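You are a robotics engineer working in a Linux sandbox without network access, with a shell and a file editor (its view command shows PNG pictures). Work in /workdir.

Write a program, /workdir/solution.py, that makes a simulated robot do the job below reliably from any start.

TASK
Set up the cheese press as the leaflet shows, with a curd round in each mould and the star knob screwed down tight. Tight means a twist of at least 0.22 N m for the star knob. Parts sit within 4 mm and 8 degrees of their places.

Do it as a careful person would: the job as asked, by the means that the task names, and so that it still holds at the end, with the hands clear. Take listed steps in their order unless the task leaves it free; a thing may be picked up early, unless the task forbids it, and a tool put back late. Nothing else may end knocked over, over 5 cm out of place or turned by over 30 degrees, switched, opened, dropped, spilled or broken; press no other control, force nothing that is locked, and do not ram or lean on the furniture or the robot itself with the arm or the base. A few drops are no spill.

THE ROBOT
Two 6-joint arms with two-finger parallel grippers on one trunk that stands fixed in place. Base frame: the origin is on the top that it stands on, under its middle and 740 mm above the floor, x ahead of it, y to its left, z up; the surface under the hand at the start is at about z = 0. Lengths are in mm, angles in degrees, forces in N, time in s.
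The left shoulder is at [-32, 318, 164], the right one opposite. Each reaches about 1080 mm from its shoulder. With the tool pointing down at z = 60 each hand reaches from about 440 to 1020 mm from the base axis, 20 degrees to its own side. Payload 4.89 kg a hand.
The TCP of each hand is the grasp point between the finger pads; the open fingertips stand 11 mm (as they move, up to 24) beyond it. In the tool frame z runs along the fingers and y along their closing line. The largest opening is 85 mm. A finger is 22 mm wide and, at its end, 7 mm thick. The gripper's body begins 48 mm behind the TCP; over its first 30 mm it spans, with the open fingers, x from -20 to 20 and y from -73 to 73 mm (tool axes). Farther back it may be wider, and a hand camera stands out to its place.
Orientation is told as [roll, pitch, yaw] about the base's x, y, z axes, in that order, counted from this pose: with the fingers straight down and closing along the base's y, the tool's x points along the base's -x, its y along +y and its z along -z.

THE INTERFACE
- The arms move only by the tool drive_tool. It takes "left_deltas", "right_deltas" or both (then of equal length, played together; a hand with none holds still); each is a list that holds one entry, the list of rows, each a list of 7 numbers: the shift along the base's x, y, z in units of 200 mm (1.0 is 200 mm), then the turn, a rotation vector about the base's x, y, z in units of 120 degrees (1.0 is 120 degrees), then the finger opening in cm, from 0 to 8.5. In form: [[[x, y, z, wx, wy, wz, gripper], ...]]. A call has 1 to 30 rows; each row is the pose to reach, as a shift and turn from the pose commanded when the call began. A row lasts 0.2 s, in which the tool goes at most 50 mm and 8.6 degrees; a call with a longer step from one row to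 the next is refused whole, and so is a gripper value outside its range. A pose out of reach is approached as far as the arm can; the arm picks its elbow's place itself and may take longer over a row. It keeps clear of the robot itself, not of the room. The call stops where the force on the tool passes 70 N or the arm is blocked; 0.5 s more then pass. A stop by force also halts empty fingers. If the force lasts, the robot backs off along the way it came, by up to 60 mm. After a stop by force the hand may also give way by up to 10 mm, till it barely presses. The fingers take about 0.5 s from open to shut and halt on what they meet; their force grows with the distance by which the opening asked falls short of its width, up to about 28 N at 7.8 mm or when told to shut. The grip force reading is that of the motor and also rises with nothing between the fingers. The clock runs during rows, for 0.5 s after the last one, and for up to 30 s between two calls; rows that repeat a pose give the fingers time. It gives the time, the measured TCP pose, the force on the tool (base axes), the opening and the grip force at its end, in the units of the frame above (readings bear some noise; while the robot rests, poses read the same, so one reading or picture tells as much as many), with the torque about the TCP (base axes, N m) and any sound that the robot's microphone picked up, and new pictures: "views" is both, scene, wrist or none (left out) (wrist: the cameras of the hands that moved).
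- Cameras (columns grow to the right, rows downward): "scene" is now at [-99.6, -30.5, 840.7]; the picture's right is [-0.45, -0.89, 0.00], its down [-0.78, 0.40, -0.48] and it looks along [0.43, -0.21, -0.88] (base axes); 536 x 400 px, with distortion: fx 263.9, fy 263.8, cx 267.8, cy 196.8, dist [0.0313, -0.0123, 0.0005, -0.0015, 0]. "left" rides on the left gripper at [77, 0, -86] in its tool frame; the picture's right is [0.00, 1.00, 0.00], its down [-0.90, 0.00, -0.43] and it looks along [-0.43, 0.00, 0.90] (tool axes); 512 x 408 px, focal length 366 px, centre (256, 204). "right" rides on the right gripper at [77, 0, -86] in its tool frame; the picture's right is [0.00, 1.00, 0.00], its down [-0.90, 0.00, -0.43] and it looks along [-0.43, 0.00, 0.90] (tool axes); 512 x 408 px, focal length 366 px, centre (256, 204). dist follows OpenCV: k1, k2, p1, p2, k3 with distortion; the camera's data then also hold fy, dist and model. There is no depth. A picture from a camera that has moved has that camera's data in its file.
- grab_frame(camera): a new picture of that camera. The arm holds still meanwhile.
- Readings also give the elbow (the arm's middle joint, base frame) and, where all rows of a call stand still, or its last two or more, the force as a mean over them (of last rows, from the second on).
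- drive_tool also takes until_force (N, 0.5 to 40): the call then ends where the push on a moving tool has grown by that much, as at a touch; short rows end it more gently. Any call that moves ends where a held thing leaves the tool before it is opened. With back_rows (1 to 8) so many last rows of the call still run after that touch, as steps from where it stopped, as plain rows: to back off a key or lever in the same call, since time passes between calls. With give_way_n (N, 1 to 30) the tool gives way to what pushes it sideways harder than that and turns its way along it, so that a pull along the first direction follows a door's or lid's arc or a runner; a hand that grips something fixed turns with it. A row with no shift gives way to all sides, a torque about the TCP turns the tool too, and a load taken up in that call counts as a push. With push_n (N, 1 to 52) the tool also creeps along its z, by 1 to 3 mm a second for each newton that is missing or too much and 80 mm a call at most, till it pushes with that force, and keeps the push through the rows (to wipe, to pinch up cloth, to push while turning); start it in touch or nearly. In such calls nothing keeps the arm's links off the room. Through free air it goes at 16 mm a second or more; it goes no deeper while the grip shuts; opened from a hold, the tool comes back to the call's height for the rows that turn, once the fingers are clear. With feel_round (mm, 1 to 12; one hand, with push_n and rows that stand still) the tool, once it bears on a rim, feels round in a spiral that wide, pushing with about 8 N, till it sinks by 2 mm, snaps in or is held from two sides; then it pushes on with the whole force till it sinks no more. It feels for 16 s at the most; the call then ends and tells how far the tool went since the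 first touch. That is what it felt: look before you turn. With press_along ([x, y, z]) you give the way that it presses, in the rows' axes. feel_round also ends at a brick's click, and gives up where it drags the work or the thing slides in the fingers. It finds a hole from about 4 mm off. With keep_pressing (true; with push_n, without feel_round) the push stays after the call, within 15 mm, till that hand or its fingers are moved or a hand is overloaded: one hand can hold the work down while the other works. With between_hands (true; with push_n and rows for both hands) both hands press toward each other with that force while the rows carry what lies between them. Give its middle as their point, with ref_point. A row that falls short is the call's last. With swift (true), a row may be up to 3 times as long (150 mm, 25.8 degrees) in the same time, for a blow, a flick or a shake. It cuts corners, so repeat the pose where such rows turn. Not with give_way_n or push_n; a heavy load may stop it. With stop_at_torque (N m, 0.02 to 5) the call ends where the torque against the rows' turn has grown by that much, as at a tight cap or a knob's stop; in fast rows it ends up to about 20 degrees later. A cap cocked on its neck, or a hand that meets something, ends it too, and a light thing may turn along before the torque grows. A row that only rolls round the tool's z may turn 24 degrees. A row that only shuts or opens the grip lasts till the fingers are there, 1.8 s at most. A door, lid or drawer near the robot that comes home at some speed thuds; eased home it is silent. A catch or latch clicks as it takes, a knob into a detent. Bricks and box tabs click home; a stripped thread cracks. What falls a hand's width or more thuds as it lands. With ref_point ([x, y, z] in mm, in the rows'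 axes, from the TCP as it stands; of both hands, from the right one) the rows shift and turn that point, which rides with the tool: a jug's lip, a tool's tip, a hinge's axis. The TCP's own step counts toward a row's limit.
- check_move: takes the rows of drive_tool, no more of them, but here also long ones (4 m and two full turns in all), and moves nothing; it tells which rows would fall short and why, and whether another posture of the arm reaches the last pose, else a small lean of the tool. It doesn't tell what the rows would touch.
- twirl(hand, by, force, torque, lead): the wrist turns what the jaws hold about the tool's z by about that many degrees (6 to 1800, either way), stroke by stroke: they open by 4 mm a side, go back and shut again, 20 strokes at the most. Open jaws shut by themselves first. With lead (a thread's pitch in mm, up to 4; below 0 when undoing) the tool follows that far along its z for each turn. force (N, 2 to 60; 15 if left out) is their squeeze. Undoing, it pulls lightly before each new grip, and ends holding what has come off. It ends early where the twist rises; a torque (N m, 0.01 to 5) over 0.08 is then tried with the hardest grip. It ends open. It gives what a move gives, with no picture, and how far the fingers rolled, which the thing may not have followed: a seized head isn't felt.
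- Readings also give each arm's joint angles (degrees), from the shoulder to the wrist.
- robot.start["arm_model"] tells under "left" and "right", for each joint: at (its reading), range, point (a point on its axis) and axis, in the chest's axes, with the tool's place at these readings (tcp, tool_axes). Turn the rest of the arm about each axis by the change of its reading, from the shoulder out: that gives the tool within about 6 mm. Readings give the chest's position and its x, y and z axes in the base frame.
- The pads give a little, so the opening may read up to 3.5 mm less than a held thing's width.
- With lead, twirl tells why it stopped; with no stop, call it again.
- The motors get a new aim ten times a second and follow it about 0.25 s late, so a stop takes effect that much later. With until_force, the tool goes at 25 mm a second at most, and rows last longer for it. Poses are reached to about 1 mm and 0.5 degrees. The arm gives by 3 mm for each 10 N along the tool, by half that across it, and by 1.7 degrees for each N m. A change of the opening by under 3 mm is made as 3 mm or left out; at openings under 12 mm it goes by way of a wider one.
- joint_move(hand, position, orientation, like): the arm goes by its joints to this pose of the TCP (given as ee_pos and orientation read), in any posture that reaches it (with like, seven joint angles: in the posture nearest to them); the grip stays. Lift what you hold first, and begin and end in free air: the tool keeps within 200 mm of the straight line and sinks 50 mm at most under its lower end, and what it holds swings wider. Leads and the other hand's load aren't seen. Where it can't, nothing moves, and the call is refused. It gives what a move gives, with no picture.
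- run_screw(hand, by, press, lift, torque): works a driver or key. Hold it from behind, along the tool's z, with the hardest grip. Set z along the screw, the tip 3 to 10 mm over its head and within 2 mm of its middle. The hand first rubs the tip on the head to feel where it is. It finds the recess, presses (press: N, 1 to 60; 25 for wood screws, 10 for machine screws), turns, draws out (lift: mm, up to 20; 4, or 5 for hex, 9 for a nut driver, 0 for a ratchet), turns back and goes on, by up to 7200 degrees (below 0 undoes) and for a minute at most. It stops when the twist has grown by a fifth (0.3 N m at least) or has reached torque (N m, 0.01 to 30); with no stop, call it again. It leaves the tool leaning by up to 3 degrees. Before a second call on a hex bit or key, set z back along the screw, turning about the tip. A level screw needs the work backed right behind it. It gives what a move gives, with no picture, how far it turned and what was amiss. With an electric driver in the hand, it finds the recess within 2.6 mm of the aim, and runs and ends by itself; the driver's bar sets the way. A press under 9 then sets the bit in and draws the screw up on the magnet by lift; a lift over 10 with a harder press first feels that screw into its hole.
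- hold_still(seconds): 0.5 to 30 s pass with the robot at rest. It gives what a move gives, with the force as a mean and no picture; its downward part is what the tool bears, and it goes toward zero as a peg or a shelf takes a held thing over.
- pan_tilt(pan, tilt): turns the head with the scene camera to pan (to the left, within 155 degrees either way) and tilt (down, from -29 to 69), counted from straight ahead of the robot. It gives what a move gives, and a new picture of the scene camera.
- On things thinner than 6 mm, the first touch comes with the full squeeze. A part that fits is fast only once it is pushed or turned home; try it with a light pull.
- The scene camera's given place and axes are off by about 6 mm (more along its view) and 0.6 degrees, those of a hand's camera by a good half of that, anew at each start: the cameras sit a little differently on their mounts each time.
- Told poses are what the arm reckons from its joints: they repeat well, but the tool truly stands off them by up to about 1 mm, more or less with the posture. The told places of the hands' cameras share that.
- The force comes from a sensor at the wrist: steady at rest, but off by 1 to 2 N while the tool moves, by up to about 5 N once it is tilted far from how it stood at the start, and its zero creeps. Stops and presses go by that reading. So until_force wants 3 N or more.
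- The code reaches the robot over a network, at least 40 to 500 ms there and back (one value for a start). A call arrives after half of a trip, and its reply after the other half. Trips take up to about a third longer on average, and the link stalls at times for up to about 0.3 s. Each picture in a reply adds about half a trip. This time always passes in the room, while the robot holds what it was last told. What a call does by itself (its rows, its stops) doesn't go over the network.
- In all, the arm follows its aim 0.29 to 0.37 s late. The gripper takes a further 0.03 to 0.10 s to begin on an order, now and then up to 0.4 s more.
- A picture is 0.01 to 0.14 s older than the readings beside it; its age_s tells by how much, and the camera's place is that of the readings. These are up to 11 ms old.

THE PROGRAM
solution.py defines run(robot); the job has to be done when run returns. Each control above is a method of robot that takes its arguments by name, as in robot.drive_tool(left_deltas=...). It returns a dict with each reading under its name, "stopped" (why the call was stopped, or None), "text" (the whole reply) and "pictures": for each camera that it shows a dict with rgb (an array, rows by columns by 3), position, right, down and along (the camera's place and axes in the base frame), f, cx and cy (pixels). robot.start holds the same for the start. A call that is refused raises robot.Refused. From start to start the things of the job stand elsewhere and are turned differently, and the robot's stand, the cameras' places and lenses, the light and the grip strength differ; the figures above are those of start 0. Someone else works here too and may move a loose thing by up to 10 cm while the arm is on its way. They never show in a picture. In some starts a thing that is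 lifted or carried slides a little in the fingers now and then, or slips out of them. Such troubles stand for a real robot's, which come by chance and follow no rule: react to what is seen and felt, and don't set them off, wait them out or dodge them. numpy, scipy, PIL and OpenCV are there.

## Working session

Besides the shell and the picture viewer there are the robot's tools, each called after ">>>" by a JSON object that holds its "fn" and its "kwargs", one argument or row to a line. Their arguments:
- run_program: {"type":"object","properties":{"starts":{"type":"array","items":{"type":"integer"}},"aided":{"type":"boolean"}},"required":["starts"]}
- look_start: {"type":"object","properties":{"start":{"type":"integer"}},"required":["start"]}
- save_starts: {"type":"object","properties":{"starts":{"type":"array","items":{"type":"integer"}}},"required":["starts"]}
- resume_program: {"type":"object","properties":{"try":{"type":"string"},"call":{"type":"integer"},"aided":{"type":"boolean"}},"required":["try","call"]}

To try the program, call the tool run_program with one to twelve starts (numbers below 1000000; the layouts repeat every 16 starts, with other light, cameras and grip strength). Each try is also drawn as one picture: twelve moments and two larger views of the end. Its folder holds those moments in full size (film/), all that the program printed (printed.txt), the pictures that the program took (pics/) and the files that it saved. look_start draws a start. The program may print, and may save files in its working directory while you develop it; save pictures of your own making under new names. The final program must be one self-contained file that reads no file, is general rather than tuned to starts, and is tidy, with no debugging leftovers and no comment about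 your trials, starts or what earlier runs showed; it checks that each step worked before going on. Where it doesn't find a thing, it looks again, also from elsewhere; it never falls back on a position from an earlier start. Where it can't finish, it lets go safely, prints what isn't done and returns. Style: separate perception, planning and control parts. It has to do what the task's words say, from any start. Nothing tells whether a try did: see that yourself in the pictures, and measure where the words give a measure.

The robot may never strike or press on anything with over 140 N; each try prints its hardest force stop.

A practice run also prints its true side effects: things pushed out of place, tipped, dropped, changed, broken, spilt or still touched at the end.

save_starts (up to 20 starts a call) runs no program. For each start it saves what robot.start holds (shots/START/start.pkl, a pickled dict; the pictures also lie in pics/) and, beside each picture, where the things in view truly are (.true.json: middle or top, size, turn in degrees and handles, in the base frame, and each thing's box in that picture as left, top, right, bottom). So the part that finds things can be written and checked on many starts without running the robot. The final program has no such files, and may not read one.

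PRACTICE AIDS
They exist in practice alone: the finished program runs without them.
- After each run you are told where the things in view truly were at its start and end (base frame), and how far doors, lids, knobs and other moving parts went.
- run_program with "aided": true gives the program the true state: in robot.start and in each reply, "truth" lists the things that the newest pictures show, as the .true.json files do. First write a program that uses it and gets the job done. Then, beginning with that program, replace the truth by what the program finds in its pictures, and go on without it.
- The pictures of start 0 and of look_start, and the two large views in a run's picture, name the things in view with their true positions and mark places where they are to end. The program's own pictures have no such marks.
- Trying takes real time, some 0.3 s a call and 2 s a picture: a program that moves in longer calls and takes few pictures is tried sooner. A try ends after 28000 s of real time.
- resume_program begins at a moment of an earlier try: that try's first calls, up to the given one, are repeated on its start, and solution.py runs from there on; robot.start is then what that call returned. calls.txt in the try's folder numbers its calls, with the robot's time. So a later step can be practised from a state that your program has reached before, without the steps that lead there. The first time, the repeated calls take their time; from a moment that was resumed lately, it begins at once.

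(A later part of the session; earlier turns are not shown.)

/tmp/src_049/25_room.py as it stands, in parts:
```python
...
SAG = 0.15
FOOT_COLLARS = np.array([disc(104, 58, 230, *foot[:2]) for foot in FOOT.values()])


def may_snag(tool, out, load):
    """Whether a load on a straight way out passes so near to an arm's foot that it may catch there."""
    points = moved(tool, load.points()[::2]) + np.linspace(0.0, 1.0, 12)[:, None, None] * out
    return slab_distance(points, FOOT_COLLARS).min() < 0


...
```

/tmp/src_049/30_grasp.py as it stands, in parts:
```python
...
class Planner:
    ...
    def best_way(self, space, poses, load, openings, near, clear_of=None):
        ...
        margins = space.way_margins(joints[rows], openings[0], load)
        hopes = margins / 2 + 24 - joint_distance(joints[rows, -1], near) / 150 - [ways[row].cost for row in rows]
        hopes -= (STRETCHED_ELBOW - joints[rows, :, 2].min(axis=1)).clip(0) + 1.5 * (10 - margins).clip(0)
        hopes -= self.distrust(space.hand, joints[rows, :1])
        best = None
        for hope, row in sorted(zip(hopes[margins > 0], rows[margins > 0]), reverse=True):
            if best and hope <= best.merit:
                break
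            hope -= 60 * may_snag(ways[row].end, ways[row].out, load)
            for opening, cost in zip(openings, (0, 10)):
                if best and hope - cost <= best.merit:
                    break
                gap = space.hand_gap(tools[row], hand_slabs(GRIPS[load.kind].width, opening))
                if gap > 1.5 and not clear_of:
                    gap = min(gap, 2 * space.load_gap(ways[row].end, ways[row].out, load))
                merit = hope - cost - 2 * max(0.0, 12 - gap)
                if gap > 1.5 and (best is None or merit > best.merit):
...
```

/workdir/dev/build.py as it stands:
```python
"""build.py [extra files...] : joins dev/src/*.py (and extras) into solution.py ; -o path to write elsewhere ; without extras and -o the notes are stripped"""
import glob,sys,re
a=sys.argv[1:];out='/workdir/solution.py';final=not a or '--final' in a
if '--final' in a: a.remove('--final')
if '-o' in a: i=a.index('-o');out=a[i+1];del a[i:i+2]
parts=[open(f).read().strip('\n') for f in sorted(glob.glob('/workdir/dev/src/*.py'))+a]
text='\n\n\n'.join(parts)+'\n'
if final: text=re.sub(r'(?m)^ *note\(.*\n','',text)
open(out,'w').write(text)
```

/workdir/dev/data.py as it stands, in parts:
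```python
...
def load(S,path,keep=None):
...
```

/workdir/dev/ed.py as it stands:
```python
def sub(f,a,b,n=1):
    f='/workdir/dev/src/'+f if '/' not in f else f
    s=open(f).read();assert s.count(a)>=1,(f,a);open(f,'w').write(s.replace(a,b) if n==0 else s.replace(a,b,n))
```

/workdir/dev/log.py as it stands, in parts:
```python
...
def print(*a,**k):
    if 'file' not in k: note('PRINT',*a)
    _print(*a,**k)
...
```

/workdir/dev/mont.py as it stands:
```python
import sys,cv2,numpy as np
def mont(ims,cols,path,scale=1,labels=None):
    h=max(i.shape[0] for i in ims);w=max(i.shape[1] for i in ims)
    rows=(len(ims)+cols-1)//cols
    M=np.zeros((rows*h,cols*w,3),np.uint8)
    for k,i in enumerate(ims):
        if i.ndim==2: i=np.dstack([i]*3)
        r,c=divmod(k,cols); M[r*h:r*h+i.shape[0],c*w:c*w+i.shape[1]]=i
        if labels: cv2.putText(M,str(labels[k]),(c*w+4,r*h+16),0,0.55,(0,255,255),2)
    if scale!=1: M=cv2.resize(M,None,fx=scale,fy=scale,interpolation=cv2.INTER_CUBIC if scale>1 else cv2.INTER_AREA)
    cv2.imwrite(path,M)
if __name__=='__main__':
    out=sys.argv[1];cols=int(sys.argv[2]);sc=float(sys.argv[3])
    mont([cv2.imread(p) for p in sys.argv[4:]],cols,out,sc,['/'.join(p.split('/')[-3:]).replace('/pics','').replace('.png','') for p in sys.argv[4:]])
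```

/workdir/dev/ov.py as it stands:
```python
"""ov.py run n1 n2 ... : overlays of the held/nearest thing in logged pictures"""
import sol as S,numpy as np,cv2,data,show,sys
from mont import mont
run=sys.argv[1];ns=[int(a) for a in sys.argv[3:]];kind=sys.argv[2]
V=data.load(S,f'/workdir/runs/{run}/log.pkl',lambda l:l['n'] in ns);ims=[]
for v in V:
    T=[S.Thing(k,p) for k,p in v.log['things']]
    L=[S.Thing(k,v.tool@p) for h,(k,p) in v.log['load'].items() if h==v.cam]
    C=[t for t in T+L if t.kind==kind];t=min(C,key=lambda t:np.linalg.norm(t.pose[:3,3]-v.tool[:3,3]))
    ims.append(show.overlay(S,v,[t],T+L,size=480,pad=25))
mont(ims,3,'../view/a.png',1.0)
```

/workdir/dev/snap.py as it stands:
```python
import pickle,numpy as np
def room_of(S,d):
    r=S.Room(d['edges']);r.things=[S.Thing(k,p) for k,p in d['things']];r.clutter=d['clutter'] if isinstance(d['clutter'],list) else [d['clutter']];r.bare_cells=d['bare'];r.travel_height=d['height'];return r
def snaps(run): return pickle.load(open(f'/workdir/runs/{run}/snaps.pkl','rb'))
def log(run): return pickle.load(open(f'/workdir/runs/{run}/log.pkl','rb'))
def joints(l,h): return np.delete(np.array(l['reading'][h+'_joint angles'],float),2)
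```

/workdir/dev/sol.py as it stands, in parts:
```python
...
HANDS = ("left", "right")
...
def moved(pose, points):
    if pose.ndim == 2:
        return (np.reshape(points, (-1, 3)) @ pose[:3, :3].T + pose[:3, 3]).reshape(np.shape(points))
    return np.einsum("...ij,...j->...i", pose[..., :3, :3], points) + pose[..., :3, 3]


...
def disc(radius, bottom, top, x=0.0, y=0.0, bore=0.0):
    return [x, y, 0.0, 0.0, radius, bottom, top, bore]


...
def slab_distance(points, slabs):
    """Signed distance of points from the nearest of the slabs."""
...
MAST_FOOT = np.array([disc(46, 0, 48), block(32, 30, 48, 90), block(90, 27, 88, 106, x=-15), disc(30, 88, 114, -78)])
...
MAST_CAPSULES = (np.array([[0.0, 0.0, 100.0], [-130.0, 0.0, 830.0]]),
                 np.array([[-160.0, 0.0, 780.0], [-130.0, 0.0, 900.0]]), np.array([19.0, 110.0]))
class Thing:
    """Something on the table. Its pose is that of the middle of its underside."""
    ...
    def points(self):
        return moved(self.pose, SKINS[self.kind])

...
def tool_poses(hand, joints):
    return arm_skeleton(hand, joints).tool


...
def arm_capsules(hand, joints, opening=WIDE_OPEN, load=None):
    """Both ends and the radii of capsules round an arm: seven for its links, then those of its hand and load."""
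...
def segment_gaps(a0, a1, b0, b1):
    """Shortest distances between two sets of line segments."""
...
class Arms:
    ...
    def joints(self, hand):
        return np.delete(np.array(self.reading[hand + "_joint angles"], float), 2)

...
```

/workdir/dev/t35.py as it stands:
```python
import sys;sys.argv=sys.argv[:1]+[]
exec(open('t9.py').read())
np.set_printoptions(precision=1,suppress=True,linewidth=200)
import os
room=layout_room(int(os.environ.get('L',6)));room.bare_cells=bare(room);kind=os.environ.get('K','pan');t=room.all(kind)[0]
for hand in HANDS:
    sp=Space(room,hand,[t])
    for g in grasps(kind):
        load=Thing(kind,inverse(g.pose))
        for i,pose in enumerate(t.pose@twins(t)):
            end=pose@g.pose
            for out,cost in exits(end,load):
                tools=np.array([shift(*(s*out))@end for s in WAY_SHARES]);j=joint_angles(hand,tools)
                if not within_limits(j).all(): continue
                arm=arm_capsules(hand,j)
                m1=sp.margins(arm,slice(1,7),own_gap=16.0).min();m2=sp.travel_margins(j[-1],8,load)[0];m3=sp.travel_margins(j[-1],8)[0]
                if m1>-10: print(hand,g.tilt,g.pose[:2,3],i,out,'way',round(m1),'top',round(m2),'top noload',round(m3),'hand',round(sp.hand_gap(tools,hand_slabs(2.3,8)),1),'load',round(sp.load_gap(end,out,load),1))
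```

```bash
cd /workdir/dev; export OMP_NUM_THREADS=1 OPENBLAS_NUM_THREADS=1; python3 build.py -o sol.py; python3 ov.py 049_start108 pan 86 87 92 105 107 110
```

```text
(no output)
```

View /workdir/view/a.png

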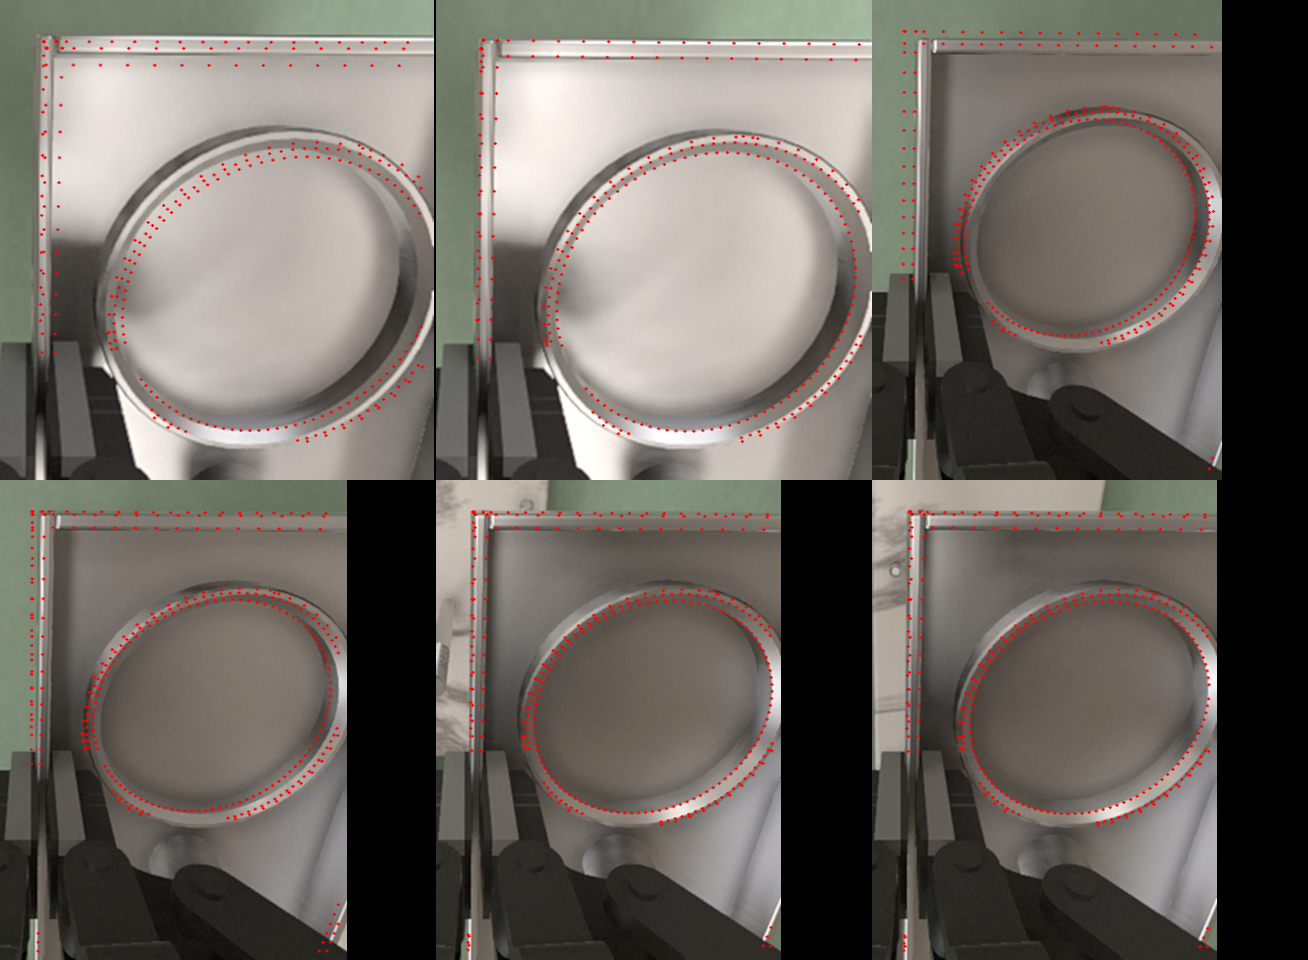

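```bash
cd /workdir/dev; export OMP_NUM_THREADS=1 OPENBLAS_NUM_THREADS=1; cat > t43.py <<'E'
import sys,snap,numpy as np,sol as S
from sol import *
np.set_printoptions(precision=0,suppress=True,linewidth=200)
for a in sys.argv[1:]:
    run,ns=a.split(':');L={l['n']:l for l in snap.log(run)}
    for n in map(int,ns.split(',')):
        l=L[n];h=list(l['picture'])[0];T=tool_poses(h,snap.joints(l,h))[0];r=l['reading']
        print(run,n,h,'tcp',T[:3,3],'F',r[h+'_wrist_force'],'T',r[h+'_wrist_torque'],'J',snap.joints(l,'left'),snap.joints(l,'right'))
        if l['load']:
            k,p=l['load'][h];t=Thing(k,T@p);P=t.points()
            print('   corners',moved(t.pose,np.array([[x,y,19.] for x in(-100,100) for y in(-46,46)])).tolist().__repr__()[:0],[np.round(c).tolist() for c in moved(t.pose,np.array([[x,y,19.] for x in(-100,100) for y in(-46,46)]))])
            for hh in HANDS:
                o,e,rr=arm_capsules(hh,snap.joints(l,hh));g=segment_gaps(P[:,None],P[:,None],o[0],e[0])-rr
                print('   ',hh,g.min(0)[:7])
            print('    mast',slab_distance(P,MAST_FOOT).min().round(),(segment_gaps(P[:,None],P[:,None],*MAST_CAPSULES[:2])-MAST_CAPSULES[2]).min().round())
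E
python3 t43.py 049_start108:83,86,87,92 044_start60:$(python3 -c "
import snap
print(','.join(str(l['n']) for l in snap.log('044_start60') if l['tag'] in('take','check_load'))[:5].rstrip(','))")
```

```text
049_start108 83 left tcp [  71. -236.   28.] F [0.3, 0.6, 0.7] T [-0.03, 0.07, 0.01] J [  77.   34.   95.  128.   90. -155.] [-112.   -5.   40.   35.   90.  120.]
049_start108 86 left tcp [  17. -169.  153.] F [0.5, -0.4, -2.3] T [0.06, -0.03, 0.0] J [  81.   17.   99.  116.   90. -150.] [-112.   -5.   40.   35.   90.  120.]
   corners  [[61.0, -222.0, 143.0], [-11.0, -279.0, 143.0], [-64.0, -66.0, 143.0], [-136.0, -123.0, 143.0]]
    left [435. 402. 398. 487. 257. 217. 210.]
    right [ 92. 128. 223. 413. 426. 784. 812.]
    mast 38.0 65.0
049_start108 87 left tcp [  17. -169.  153.] F [0.5, -0.4, -2.3] T [0.06, -0.03, 0.0] J [  81.   17.   99.  116.   90. -150.] [-112.   -5.   40.   35.   90.  120.]
   corners  [[62.0, -222.0, 135.0], [-10.0, -279.0, 135.0], [-61.0, -66.0, 157.0], [-133.0, -123.0, 156.0]]
    left [434. 401. 395. 476. 253. 206. 205.]
    right [ 91. 128. 223. 421. 434. 792. 819.]
    mast 44.0 62.0
049_start108 92 left tcp [239. 160. 153.] F [0.9, 0.3, -2.3] T [-0.06, 0.21, 0.04] J [ 32. -20. 134. 108.  92. -13.] [-112.   -5.   40.   35.   90.  120.]
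   corners  [[187.0, 208.0, 142.0], [252.0, 273.0, 142.0], [328.0, 67.0, 142.0], [393.0, 132.0, 142.0]]
    left [173. 159. 169. 497. 223. 220. 206.]
    right [ 490.  491.  505.  622.  642. 1023. 1018.]
    mast 208.0 261.0
044_start60 81 left tcp [  69. -239.   30.] F [0.1, 0.2, 0.8] T [-0.01, 0.01, -0.03] J [  78.   34.   94.  128.   90. -154.] [-112.   -5.   40.   35.   90. -120.]
044_start60 84 left tcp [  16. -170.  153.] F [0.2, -0.2, -2.2] T [0.06, -0.09, -0.02] J [  81.   17.   99.  116.   90. -150.] [-112.   -5.   40.   35.   90. -120.]
   corners  [[60.0, -223.0, 140.0], [-13.0, -280.0, 140.0], [-65.0, -66.0, 140.0], [-137.0, -124.0, 140.0]]
    left [436. 403. 400. 488. 259. 219. 212.]
    right [ 91. 128. 224. 416. 429. 786. 814.]
    mast 38.0 66.0
```

```bash
cd /workdir/dev; export OMP_NUM_THREADS=1 OPENBLAS_NUM_THREADS=1; sed -i 's/disc(104, 58, 230/disc(104, 48, 230/' src/25_room.py; python3 build.py -o sol.py; python3 t9.py 4 6 7 12 | cut -c1-80
```

```text
4 6s pan:L15c17/45[30;20;47] mou:L[30;9;66] mou:L[30;9;62] cur:R[30;20;71] cur:R
6 7s pan:Lc25/86[30;27;-22] mou:L[30;9;66] mou:L[25;9;59] cur:R[30;20;65] cur:R[
7 7s pan:L15c17/45[30;20;45] mou:L[30;9;66] mou:L[30;9;62] cur:R[30;20;71] cur:L
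12 7s pan:L-15c9/45[30;20;-9] mou:L[30;9;66] mou:L[30;9;59] cur:R[12;20;71] cur:
```

```bash
cd /workdir/dev; export OMP_NUM_THREADS=1 OPENBLAS_NUM_THREADS=1; sed -i "s/'load',round(sp.load_gap(end,out,load),1))/'load',round(sp.load_gap(end,out,load),1),'snag',slab_distance(moved(end,load.points())+np.linspace(0,1,25)[:,None,None]*out,FOOT_COLLARS).min().round(1))/" t35.py; L=12 python3 t35.py | cut -c1-150; echo; L=6 python3 t35.py | cut -c1-150
```

```text
left 0 [-32.  -44.9] 0 [  0.    0.  122.8] way 30 top -21 top noload 30 hand 30.0 load 30.0 snag -28.8
left 0 [-32.  -44.9] 0 [-52.9  67.8 122.8] way 18 top 12 top noload 18 hand 30.0 load 30.0 snag -5.3
left 0 [-32.  -44.9] 1 [  0.    0.  122.8] way 30 top -21 top noload 30 hand 30.0 load 30.0 snag -28.8
left 0 [-32.  -44.9] 1 [ 52.9 -67.8 122.8] way -4 top -64 top noload -10 hand 30.0 load 30.0 snag -73.9
left 0 [-32.  -44.9] 1 [-52.9  67.8 122.8] way -7 top -7 top noload -7 hand 30.0 load 30.0 snag -5.3
left 0 [-32.   44.9] 1 [  0.    0.  122.8] way 20 top -21 top noload 30 hand 30.0 load 30.0 snag -28.8
left 0 [-32.   44.9] 1 [ 52.9 -67.8 122.8] way 20 top -64 top noload 28 hand 30.0 load 30.0 snag -73.9
left 0 [ 32.  -44.9] 0 [  0.    0.  122.8] way 20 top -21 top noload 30 hand 30.0 load 30.0 snag -28.8
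left 0 [ 32.  -44.9] 0 [ 52.9 -67.8 122.8] way 20 top -64 top noload 28 hand 30.0 load 30.0 snag -73.9
left 0 [ 32.  -44.9] 1 [  0.    0.  122.8] way -4 top -21 top noload 7 hand 30.0 load 30.0 snag -28.8
left 0 [ 32.  -44.9] 1 [-52.9  67.8 122.8] way -4 top 12 top noload 30 hand 30.0 load 30.0 snag -5.3
left 0 [32.  44.9] 0 [  0.    0.  122.8] way 21 top -21 top noload 30 hand 30.0 load 30.0 snag -28.8
left 0 [32.  44.9] 0 [-52.9  67.8 122.8] way -7 top -7 top noload -7 hand 30.0 load 30.0 snag -5.3
left 0 [32.  44.9] 1 [  0.    0.  122.8] way 30 top -21 top noload 30 hand 30.0 load 30.0 snag -28.8
left 0 [32.  44.9] 1 [-52.9  67.8 122.8] way 18 top 12 top noload 18 hand 30.0 load 30.0 snag -5.3
left -15 [-36.5 -44.9] 0 [  0.    0.  122.8] way 21 top -21 top noload 23 hand 30.0 load 30.0 snag -28.8
left -15 [-36.5 -44.9] 0 [ 20.3 -25.9 122.8] way 9 top -44 top noload 3 hand 30.0 load 30.0 snag -57.0
left -15 [-36.5 -44.9] 0 [-27.5  35.2 122.8] way 21 top 12 top noload 30 hand 30.0 load 30.0 snag -13.2
left -15 [-36.5 -44.9] 1 [  0.    0.  122.8] way 9 top -21 top noload 9 hand 30.0 load 30.0 snag -28.8
left -15 [-36.5 -44.9] 1 [-20.3  25.9 122.8] way -10 top -10 top noload -10 hand 30.0 load 30.0 snag -17.3
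left -15 [-36.5 -44.9] 1 [ 27.5 -35.2 122.8] way 18 top -51 top noload 30 hand 30.0 load 30.0 snag -65.3
left 15 [-27.5 -44.9] 0 [  0.    0.  122.8] way 16 top -21 top noload 30 hand 30.0 load 30.0 snag -28.8
left 15 [-27.5 -44.9] 0 [ 27.5 -35.2 122.8] way 16 top -51 top noload 28 hand 30.0 load 30.0 snag -65.3
left 15 [-27.5 -44.9] 0 [-20.3  25.9 122.8] way 2 top 2 top noload 2 hand 30.0 load 30.0 snag -17.3
left 15 [-27.5 -44.9] 1 [  0.    0.  122.8] way 27 top -21 top noload 30 hand 30.0 load 30.0 snag -28.8
left 15 [-27.5 -44.9] 1 [-27.5  35.2 122.8] way 27 top 12 top noload 30 hand 30.0 load 30.0 snag -13.2
left 15 [-27.5 -44.9] 1 [ 20.3 -25.9 122.8] way 9 top -44 top noload 5 hand 30.0 load 30.0 snag -57.0
left 15 [-27.5  44.9] 0 [  0.    0.  122.8] way -9 top -21 top noload 19 hand 30.0 load 30.0 snag -28.8
left 15 [-27.5  44.9] 0 [-20.3  25.9 122.8] way -9 top 5 top noload 30 hand 30.0 load 30.0 snag -17.3
left 15 [-27.5  44.9] 1 [  0.    0.  122.8] way 30 top -21 top noload 30 hand 30.0 load 30.0 snag -28.8
left 15 [-27.5  44.9] 1 [-27.5  35.2 122.8] way 30 top 12 top noload 30 hand 30.0 load 30.0 snag -13.2
left 15 [-27.5  44.9] 1 [ 20.3 -25.9 122.8] way 30 top -44 top noload 30 hand 30.0 load 30.0 snag -57.0
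left -15 [ 27.5 -44.9] 0 [  0.    0.  122.8] way 30 top -21 top noload 30 hand 30.0 load 30.0 snag -28.8
left -15 [ 27.5 -44.9] 0 [ 20.3 -25.9 122.8] way 30 top -44 top noload 30 hand 30.0 load 30.0 snag -57.0
left -15 [ 27.5 -44.9] 0 [-27.5  35.2 122.8] way 30 top 12 top noload 30 hand 30.0 load 30.0 snag -13.2
left -15 [ 27.5 -44.9] 1 [  0.    0.  122.8] way 25 top -21 top noload 30 hand 30.0 load 30.0 snag -28.8
left -15 [ 27.5 -44.9] 1 [-20.3  25.9 122.8] way 25 top 5 top noload 30 hand 30.0 load 30.0 snag -17.3
left -15 [ 27.5 -44.9] 1 [ 27.5 -35.2 122.8] way -3 top -51 top noload -5 hand 30.0 load 30.0 snag -65.3
left -15 [27.5 44.9] 0 [  0.    0.  122.8] way -5 top -21 top noload -1 hand 30.0 load 30.0 snag -28.8
left -15 [27.5 44.9] 0 [-27.5  35.2 122.8] way -5 top 12 top noload 30 hand 30.0 load 30.0 snag -13.2
left -15 [27.5 44.9] 1 [  0.    0.  122.8] way 16 top -21 top noload 30 hand 30.0 load 30.0 snag -28.8
left -15 [27.5 44.9] 1 [-20.3  25.9 122.8] way 2 top 2 top noload 2 hand 30.0 load 30.0 snag -17.3
left -15 [27.5 44.9] 1 [ 27.5 -35.2 122.8] way 16 top -51 top noload 28 hand 30.0 load 30.0 snag -65.3
left 15 [36.5 44.9] 0 [  0.    0.  122.8] way 9 top -21 top noload 9 hand 30.0 load 30.0 snag -28.8
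left 15 [36.5 44.9] 0 [ 27.5 -35.2 122.8] way 18 top -51 top noload 30 hand 30.0 load 30.0 snag -65.3
left 15 [36.5 44.9] 0 [-20.3  25.9 122.8] way -10 top -10 top noload -10 hand 30.0 load 30.0 snag -17.3
left 15 [36.5 44.9] 1 [  0.    0.  122.8] way 26 top -21 top noload 28 hand 30.0 load 30.0 snag -28.8
left 15 [36.5 44.9] 1 [-27.5  35.2 122.8] way 26 top 12 top noload 30 hand 30.0 load 30.0 snag -13.2
left 15 [36.5 44.9] 1 [ 20.3 -25.9 122.8] way 9 top -44 top noload 3 hand 30.0 load 30.0 snag -57.0
left -15 [-99.8  -4.5] 1 [  0.    0.  122.8] way 22 top -21 top noload 23 hand 30.0 load 30.0 snag -28.8
left -15 [-99.8  -4.5] 1 [-25.9 -20.3 122.8] way 22 top -39 top noload 27 hand 30.0 load 30.0 snag -35.1
left -15 [-99.8  -4.5] 1 [ 35.2  27.5 122.8] way -7 top -7 top noload -7 hand 30.0 load 30.0 snag -19.6
left 15 [99.8  4.5] 0 [  0.    0.  122.8] way 22 top -21 top noload 23 hand 30.0 load 30.0 snag -28.8
left 15 [99.8  4.5] 0 [ 35.2  27.5 122.8] way -7 top -7 top noload -7 hand 30.0 load 30.0 snag -19.6
left 15 [99.8  4.5] 0 [-25.9 -20.3 122.8] way 22 top -39 top noload 27 hand 30.0 load 30.0 snag -35.1
right -15 [-36.5 -44.9] 1 [  0.    0.  122.8] way 30 top -21 top noload 30 hand 30.0 load 30.0 snag -28.8
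right -15 [-36.5 -44.9] 1 [-20.3  25.9 122.8] way 30 top 5 top noload 30 hand 30.0 load 30.0 snag -17.3
right -15 [-36.5 -44.9] 1 [-90.1 115.3 122.8] way 30 top -13 top noload 30 hand 30.0 load -3.0 snag 2.9
right -15 [-36.5  44.9] 1 [  0.    0.  122.8] way 30 top -21 top noload 30 hand 30.0 load 30.0 snag -28.8
right -15 [-36.5  44.9] 1 [-20.3  25.9 122.8] way 26 top 5 top noload 26 hand 30.0 load 30.0 snag -17.3
right -15 [-36.5  44.9] 1 [ 27.5 -35.2 122.8] way 5 top -51 top noload 5 hand 30.0 load 30.0 snag -65.3
right 15 [ 36.5 -44.9] 0 [  0.    0.  122.8] way 30 top -21 top noload 30 hand 30.0 load 30.0 snag -28.8
right 15 [ 36.5 -44.9] 0 [ 27.5 -35.2 122.8] way 5 top -51 top noload 5 hand 30.0 load 30.0 snag -65.3
right 15 [ 36.5 -44.9] 0 [-20.3  25.9 122.8] way 30 top 5 top noload 30 hand 30.0 load 30.0 snag -17.3
right 15 [36.5 44.9] 0 [  0.    0.  122.8] way 30 top -21 top noload 30 hand 30.0 load 30.0 snag -28.8
right 15 [36.5 44.9] 0 [-90.1 115.3 122.8] way 30 top -13 top noload 30 hand 30.0 load -3.0 snag 2.9
right 15 [36.5 44.9] 0 [-20.3  25.9 122.8] way 30 top 5 top noload 30 hand 30.0 load 30.0 snag -17.3
right 0 [-99.8   0. ] 1 [  0.    0.  122.8] way 30 top -21 top noload 30 hand 30.0 load 30.0 snag -28.8
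right 0 [-99.8   0. ] 1 [ 67.8  52.9 122.8] way 12 top 12 top noload 15 hand 30.0 load 30.0 snag -12.4
right 0 [-99.8   0. ] 1 [-67.8 -52.9 122.8] way 30 top -54 top noload 30 hand 30.0 load 30.0 snag -35.1
right 0 [99.8  0. ] 0 [  0.    0.  122.8] way 30 top -21 top noload 30 hand 30.0 load 30.0 snag -28.8
right 0 [99.8  0. ] 0 [-67.8 -52.9 122.8] way 30 top -54 top noload 30 hand 30.0 load 30.0 snag -35.1
right 0 [99.8  0. ] 0 [ 67.8  52.9 122.8] way 12 top 12 top noload 15 hand 30.0 load 30.0 snag -12.4
right -15 [-99.8  -4.5] 1 [  0.    0.  122.8] way 29 top -21 top noload 30 hand 30.0 load 30.0 snag -28.8
right -15 [-99.8  -4.5] 1 [-25.9 -20.3 122.8] way 29 top -39 top noload 30 hand 30.0 load 30.0 snag -35.1
right -15 [-99.8  -4.5] 1 [ 35.2  27.5 122.8] way 29 top 11 top noload 30 hand 30.0 load 30.0 snag -19.6
right -15 [-99.8  -4.5] 1 [-115.3  -90.1  122.8] way 29 top -39 top noload 30 hand 30.0 load 30.0 snag -35.1
right -15 [99.8 -4.5] 0 [  0.    0.  122.8] way 30 top -21 top noload 30 hand 30.0 load 30.0 snag -28.8
right -15 [99.8 -4.5] 0 [ 25.9  20.3 122.8] way 30 top 2 top noload 30 hand 30.0 load 30.0 snag -22.3
right -15 [99.8 -4.5] 0 [-35.2 -27.5 122.8] way 30 top -46 top noload 30 hand 30.0 load 30.0 snag -35.1
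right -15 [99.8 -4.5] 0 [115.3  90.1 122.8] way -2 top 6 top noload 28 hand 27.5 load 13.1 snag -3.7
right 15 [-99.8   4.5] 1 [  0.    0.  122.8] way 30 top -21 top noload 30 hand 30.0 load 30.0 snag -28.8
right 15 [-99.8   4.5] 1 [115.3  90.1 122.8] way -2 top 6 top noload 28 hand 30.0 load 13.1 snag -3.7
right 15 [-99.8   4.5] 1 [-35.2 -27.5 122.8] way 30 top -46 top noload 30 hand 30.0 load 30.0 snag -35.1
right 15 [-99.8   4.5] 1 [ 25.9  20.3 122.8] way 30 top 2 top noload 30 hand 30.0 load 30.0 snag -22.3
right 15 [99.8  4.5] 0 [  0.    0.  122.8] way 29 top -21 top noload 30 hand 30.0 load 30.0 snag -28.8
right 15 [99.8  4.5] 0 [-115.3  -90.1  122.8] way 29 top -39 top noload 30 hand 30.0 load 30.0 snag -35.1
right 15 [99.8  4.5] 0 [ 35.2  27.5 122.8] way 29 top 11 top noload 30 hand 30.0 load 30.0 snag -19.6
right 15 [99.8  4.5] 0 [-25.9 -20.3 122.8] way 29 top -39 top noload 30 hand 30.0 load 30.0 snag -35.1

left 0 [-32.  -44.9] 1 [  0.    0.  122.8] way 30 top -17 top noload 30 hand 30.0 load 27.5 snag -25.7
left 0 [-32.  -44.9] 1 [-67.8 -52.9 122.8] way 12 top -17 top noload 14 hand 30.0 load 30.0 snag -25.7
left 0 [-32.  -44.9] 1 [ 67.8  52.9 122.8] way 30 top -8 top noload 30 hand 30.0 load -0.6 snag -25.7
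left 0 [-32.   44.9] 0 [  0.    0.  122.8] way 12 top -17 top noload 13 hand 30.0 load 27.5 snag -25.7
left 0 [-32.   44.9] 0 [ 67.8  52.9 122.8] way 12 top -8 top noload 30 hand 30.0 load -1.3 snag -25.7
left 0 [-32.   44.9] 0 [-67.8 -52.9 122.8] way 12 top -17 top noload 30 hand 30.0 load 30.0 snag -25.7
left 0 [ 32.  -44.9] 1 [  0.    0.  122.8] way 12 top -17 top noload 13 hand 30.0 load 27.5 snag -25.7
left 0 [ 32.  -44.9] 1 [-67.8 -52.9 122.8] way 12 top -17 top noload 30 hand 30.0 load 30.0 snag -25.7
left 0 [ 32.  -44.9] 1 [ 67.8  52.9 122.8] way 12 top -8 top noload 30 hand 30.0 load -1.3 snag -25.7
left 0 [32.  44.9] 0 [  0.    0.  122.8] way 30 top -17 top noload 30 hand 30.0 load 27.5 snag -25.7
left 0 [32.  44.9] 0 [ 67.8  52.9 122.8] way 30 top -8 top noload 30 hand 30.0 load -0.6 snag -25.7
left 0 [32.  44.9] 0 [-67.8 -52.9 122.8] way 12 top -17 top noload 14 hand 30.0 load 30.0 snag -25.7
left -15 [-36.5 -44.9] 1 [  0.    0.  122.8] way 30 top -17 top noload 30 hand 30.0 load 27.5 snag -25.7
left -15 [-36.5 -44.9] 1 [ 25.9  20.3 122.8] way 30 top -17 top noload 30 hand 30.0 load 15.2 snag -25.7
left -15 [-36.5 -44.9] 1 [-35.2 -27.5 122.8] way 18 top -17 top noload 22 hand 30.0 load 30.0 snag -25.7
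left -15 [-36.5 -44.9] 1 [115.3  90.1 122.8] way 30 top 12 top noload 30 hand 30.0 load -3.4 snag -25.6
left -15 [-36.5  44.9] 0 [  0.    0.  122.8] way 12 top -17 top noload 14 hand 30.0 load 27.4 snag -25.7
left -15 [-36.5  44.9] 0 [-25.9 -20.3 122.8] way 12 top -17 top noload 23 hand 30.0 load 28.9 snag -25.7
left -15 [-36.5  44.9] 0 [ 35.2  27.5 122.8] way 12 top -16 top noload 16 hand 30.0 load 8.0 snag -25.7
left 15 [-27.5 -44.9] 1 [  0.    0.  122.8] way 22 top -17 top noload 22 hand 30.0 load 27.5 snag -25.7
left 15 [-27.5 -44.9] 1 [-115.3  -90.1  122.8] way 11 top -12 top noload 11 hand 30.0 load 30.0 snag -25.7
left 15 [-27.5 -44.9] 1 [ 35.2  27.5 122.8] way 22 top -16 top noload 30 hand 30.0 load 10.5 snag -25.7
left 15 [-27.5 -44.9] 1 [-25.9 -20.3 122.8] way 14 top -17 top noload 14 hand 30.0 load 28.9 snag -25.7
left 15 [-27.5  44.9] 0 [  0.    0.  122.8] way 13 top -17 top noload 16 hand 30.0 load 27.5 snag -25.7
left 15 [-27.5  44.9] 0 [115.3  90.1 122.8] way 13 top 12 top noload 30 hand 30.0 load -4.0 snag -25.6
left 15 [-27.5  44.9] 0 [-35.2 -27.5 122.8] way 12 top -17 top noload 14 hand 30.0 load 30.0 snag -25.7
left 15 [-27.5  44.9] 0 [ 25.9  20.3 122.8] way 13 top -17 top noload 27 hand 30.0 load 13.4 snag -25.7
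left -15 [ 27.5 -44.9] 1 [  0.    0.  122.8] way 13 top -17 top noload 16 hand 30.0 load 27.5 snag -25.7
left -15 [ 27.5 -44.9] 1 [ 25.9  20.3 122.8] way 13 top -17 top noload 27 hand 30.0 load 13.4 snag -25.7
left -15 [ 27.5 -44.9] 1 [-35.2 -27.5 122.8] way 12 top -17 top noload 14 hand 30.0 load 30.0 snag -25.7
left -15 [ 27.5 -44.9] 1 [115.3  90.1 122.8] way 13 top 12 top noload 30 hand 30.0 load -4.0 snag -25.6
left -15 [27.5 44.9] 0 [  0.    0.  122.8] way 22 top -17 top noload 22 hand 30.0 load 27.5 snag -25.7
left -15 [27.5 44.9] 0 [-25.9 -20.3 122.8] way 14 top -17 top noload 14 hand 30.0 load 28.9 snag -25.7
left -15 [27.5 44.9] 0 [ 35.2  27.5 122.8] way 22 top -16 top noload 30 hand 30.0 load 10.5 snag -25.7
left -15 [27.5 44.9] 0 [-115.3  -90.1  122.8] way 11 top -12 top noload 11 hand 30.0 load 30.0 snag -25.7
left 15 [ 36.5 -44.9] 1 [  0.    0.  122.8] way 12 top -17 top noload 14 hand 30.0 load 27.4 snag -25.7
left 15 [ 36.5 -44.9] 1 [ 35.2  27.5 122.8] way 12 top -16 top noload 16 hand 30.0 load 8.0 snag -25.7
left 15 [ 36.5 -44.9] 1 [-25.9 -20.3 122.8] way 12 top -17 top noload 23 hand 30.0 load 28.9 snag -25.7
left 15 [36.5 44.9] 0 [  0.    0.  122.8] way 30 top -17 top noload 30 hand 30.0 load 27.5 snag -25.7
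left 15 [36.5 44.9] 0 [115.3  90.1 122.8] way 30 top 12 top noload 30 hand 30.0 load -3.4 snag -25.6
left 15 [36.5 44.9] 0 [-35.2 -27.5 122.8] way 18 top -17 top noload 22 hand 30.0 load 30.0 snag -25.7
left 15 [36.5 44.9] 0 [ 25.9  20.3 122.8] way 30 top -17 top noload 30 hand 30.0 load 15.2 snag -25.7
left 0 [-99.8   0. ] 1 [  0.    0.  122.8] way 30 top -17 top noload 30 hand 30.0 load 27.4 snag -25.7
left 0 [-99.8   0. ] 1 [-52.9  67.8 122.8] way 30 top 12 top noload 30 hand 30.0 load 25.1 snag -2.2
left 0 [99.8  0. ] 0 [  0.    0.  122.8] way 30 top -17 top noload 30 hand 30.0 load 27.4 snag -25.7
left 0 [99.8  0. ] 0 [-52.9  67.8 122.8] way 30 top 12 top noload 30 hand 30.0 load 25.1 snag -2.2
left 0 [99.8  0. ] 1 [  0.    0.  122.8] way -1 top -17 top noload 10 hand 30.0 load 27.4 snag -25.7
left 0 [99.8  0. ] 1 [-52.9  67.8 122.8] way -1 top 12 top noload 30 hand 30.0 load 25.1 snag -2.2
left -15 [-99.8  -4.5] 1 [  0.    0.  122.8] way 26 top -17 top noload 30 hand 30.0 load 27.4 snag -25.7
left -15 [-99.8  -4.5] 1 [-20.3  25.9 122.8] way 15 top 12 top noload 15 hand 30.0 load 26.5 snag -13.3
left -15 [-99.8  -4.5] 1 [ 27.5 -35.2 122.8] way 21 top -61 top noload 28 hand 28.1 load 26.2 snag -70.3
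left -15 [99.8 -4.5] 0 [  0.    0.  122.8] way 28 top -17 top noload 27 hand 24.4 load 27.5 snag -25.7
left -15 [99.8 -4.5] 0 [ 20.3 -25.9 122.8] way 11 top -49 top noload 5 hand 24.4 load 26.5 snag -58.6
left -15 [99.8 -4.5] 0 [-27.5  35.2 122.8] way 28 top 12 top noload 30 hand 24.4 load 26.1 snag -10.8
left -15 [99.8 -4.5] 1 [  0.    0.  122.8] way 24 top -17 top noload 30 hand 30.0 load 27.4 snag -25.7
left -15 [99.8 -4.5] 1 [-20.3  25.9 122.8] way 24 top 12 top noload 25 hand 30.0 load 26.7 snag -13.3
left 15 [-99.8   4.5] 0 [  0.    0.  122.8] way -5 top -17 top noload 22 hand 30.0 load 27.4 snag -25.7
left 15 [-99.8   4.5] 0 [-20.3  25.9 122.8] way -5 top 12 top noload 25 hand 30.0 load 26.7 snag -13.3
left 15 [-99.8   4.5] 1 [  0.    0.  122.8] way 28 top -17 top noload 27 hand 24.4 load 27.5 snag -25.7
left 15 [-99.8   4.5] 1 [-27.5  35.2 122.8] way 28 top 12 top noload 30 hand 24.4 load 26.1 snag -10.8
left 15 [-99.8   4.5] 1 [ 20.3 -25.9 122.8] way 11 top -49 top noload 5 hand 24.4 load 26.5 snag -58.6
left 15 [99.8  4.5] 0 [  0.    0.  122.8] way 26 top -17 top noload 30 hand 30.0 load 27.4 snag -25.7
left 15 [99.8  4.5] 0 [ 27.5 -35.2 122.8] way 21 top -61 top noload 28 hand 28.1 load 26.2 snag -70.3
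left 15 [99.8  4.5] 0 [-20.3  25.9 122.8] way 15 top 12 top noload 15 hand 30.0 load 26.5 snag -13.3
```

```bash
cd /workdir/dev; export OMP_NUM_THREADS=1 OPENBLAS_NUM_THREADS=1; python3 - <<'E'
from ed import sub
sub('src/25_room.py','disc(104, 48, 230','disc(106, 56, 230')
sub('src/25_room.py','''def may_snag(tool, out, load):
    """Whether a load on a straight way out passes so near to an arm's foot that it may catch there."""
    points = moved(tool, load.points()[::2]) + np.linspace(0.0, 1.0, 12)[:, None, None] * out
    return slab_distance(points, FOOT_COLLARS).min() < 0
''','''def snag_depth(tool, out, load):
    """How far a load on a straight way out gets into the space round an arm's foot, where it may catch."""
    points = moved(tool, load.points()) + np.linspace(0.0, 1.0, 16)[:, None, None] * out
    return -slab_distance(points, FOOT_COLLARS).min(initial=0.0)
''')
sub('src/30_grasp.py','''hope -= 60 * may_snag(''','''hope -= 4 * snag_depth(''')
E
python3 build.py -o sol.py; python3 t9.py 4 6 7 12 13 3 9 14| cut -c1-250
```

```text
4 7s pan:L15c17/45[30;20;47] mou:L[30;9;66] mou:L[30;9;62] cur:R[30;20;71] cur:R[12;20;57] fol:R[30;20;71] fol:R[30;16;67] bar:Lc0[7;8;54] spr:L[30;5;58] was:R[18;9;65] kno:R[3;18;53]
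6 8s pan:Lc25/86[30;27;38] mou:L[30;9;66] mou:L[25;9;59] cur:R[30;20;65] cur:R[7;20;59] fol:R[30;20;69] fol:L[30;16;54] bar:Lc0[30;8;64] spr:R[30;5;54] was:R[17;9;65] kno:L[16;18;72]
7 7s pan:L15c17/45[30;20;45] mou:L[30;9;66] mou:L[30;9;62] cur:R[30;20;71] cur:L[30;20;68] fol:L[30;19;73] fol:R[30;16;70] bar:Lc0[4s;8;39] spr:R[30;5;55] was:L[30;9;68] kno:R[30;18;65]
12 7s pan:Lc0/86[30;7;30] mou:L[30;9;66] mou:L[30;9;59] cur:R[12;20;71] cur:R[12;20;69] fol:R[13;20;72] fol:L[30;16;71] bar:Lc0[22;8;65] spr:L[19;5;59] was:L/65[30;9;48] kno:R[30;18;69]
13 7s pan:Lc0[30;7;61] mou:L[30;9;67] mou:L[28;9;63] cur:R[12;20;68] cur:R[8;20;57] fol:L[30;16;72] fol:R[30;20;71] bar:Lc0[30;8;63] spr:R15[30;5;41] was:L-15[30;9;51] kno:R[7;18;61]
3 7s pan:Lc0/86[12;7;53] mou:L[30;9;68] mou:L[30;9;65] cur:R[30;20;71] cur:R[30;20;64] fol:L[30;19;72] fol:R[30;16;67] bar:Lc24[30;12;27] spr:R-45.0[3;5;10] was:R[13;9;66] kno:R[30;18;70]
9 7s pan:Lc0[30;7;61] mou:L[30;9;66] mou:L[30;9;61] cur:R[30;20;71] cur:L-15[8;12;48] fol:L[30;16;74] fol:L[30;19;73] bar:Lc0[30;8;62] spr:R[30;5;52] was:L[30;9;67] kno:R[14;18;71]
14 7s pan:Lc0[30;7;58] mou:L[30;9;63] mou:R[30;9;60] cur:R[30;20;62] cur:L-15[7;12;43] fol:L[30;20;72] fol:R[30;20;71] bar:Lc0[30;8;64] spr:R-45.0[6;5;17] was:L[12;9;64] kno:R[30;18;67]
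```

```bash
cd /workdir/dev; python3 build.py log.py; rm -rf /tmp/src_050; cp -r src /tmp/src_050
```

```text
(no output)
```

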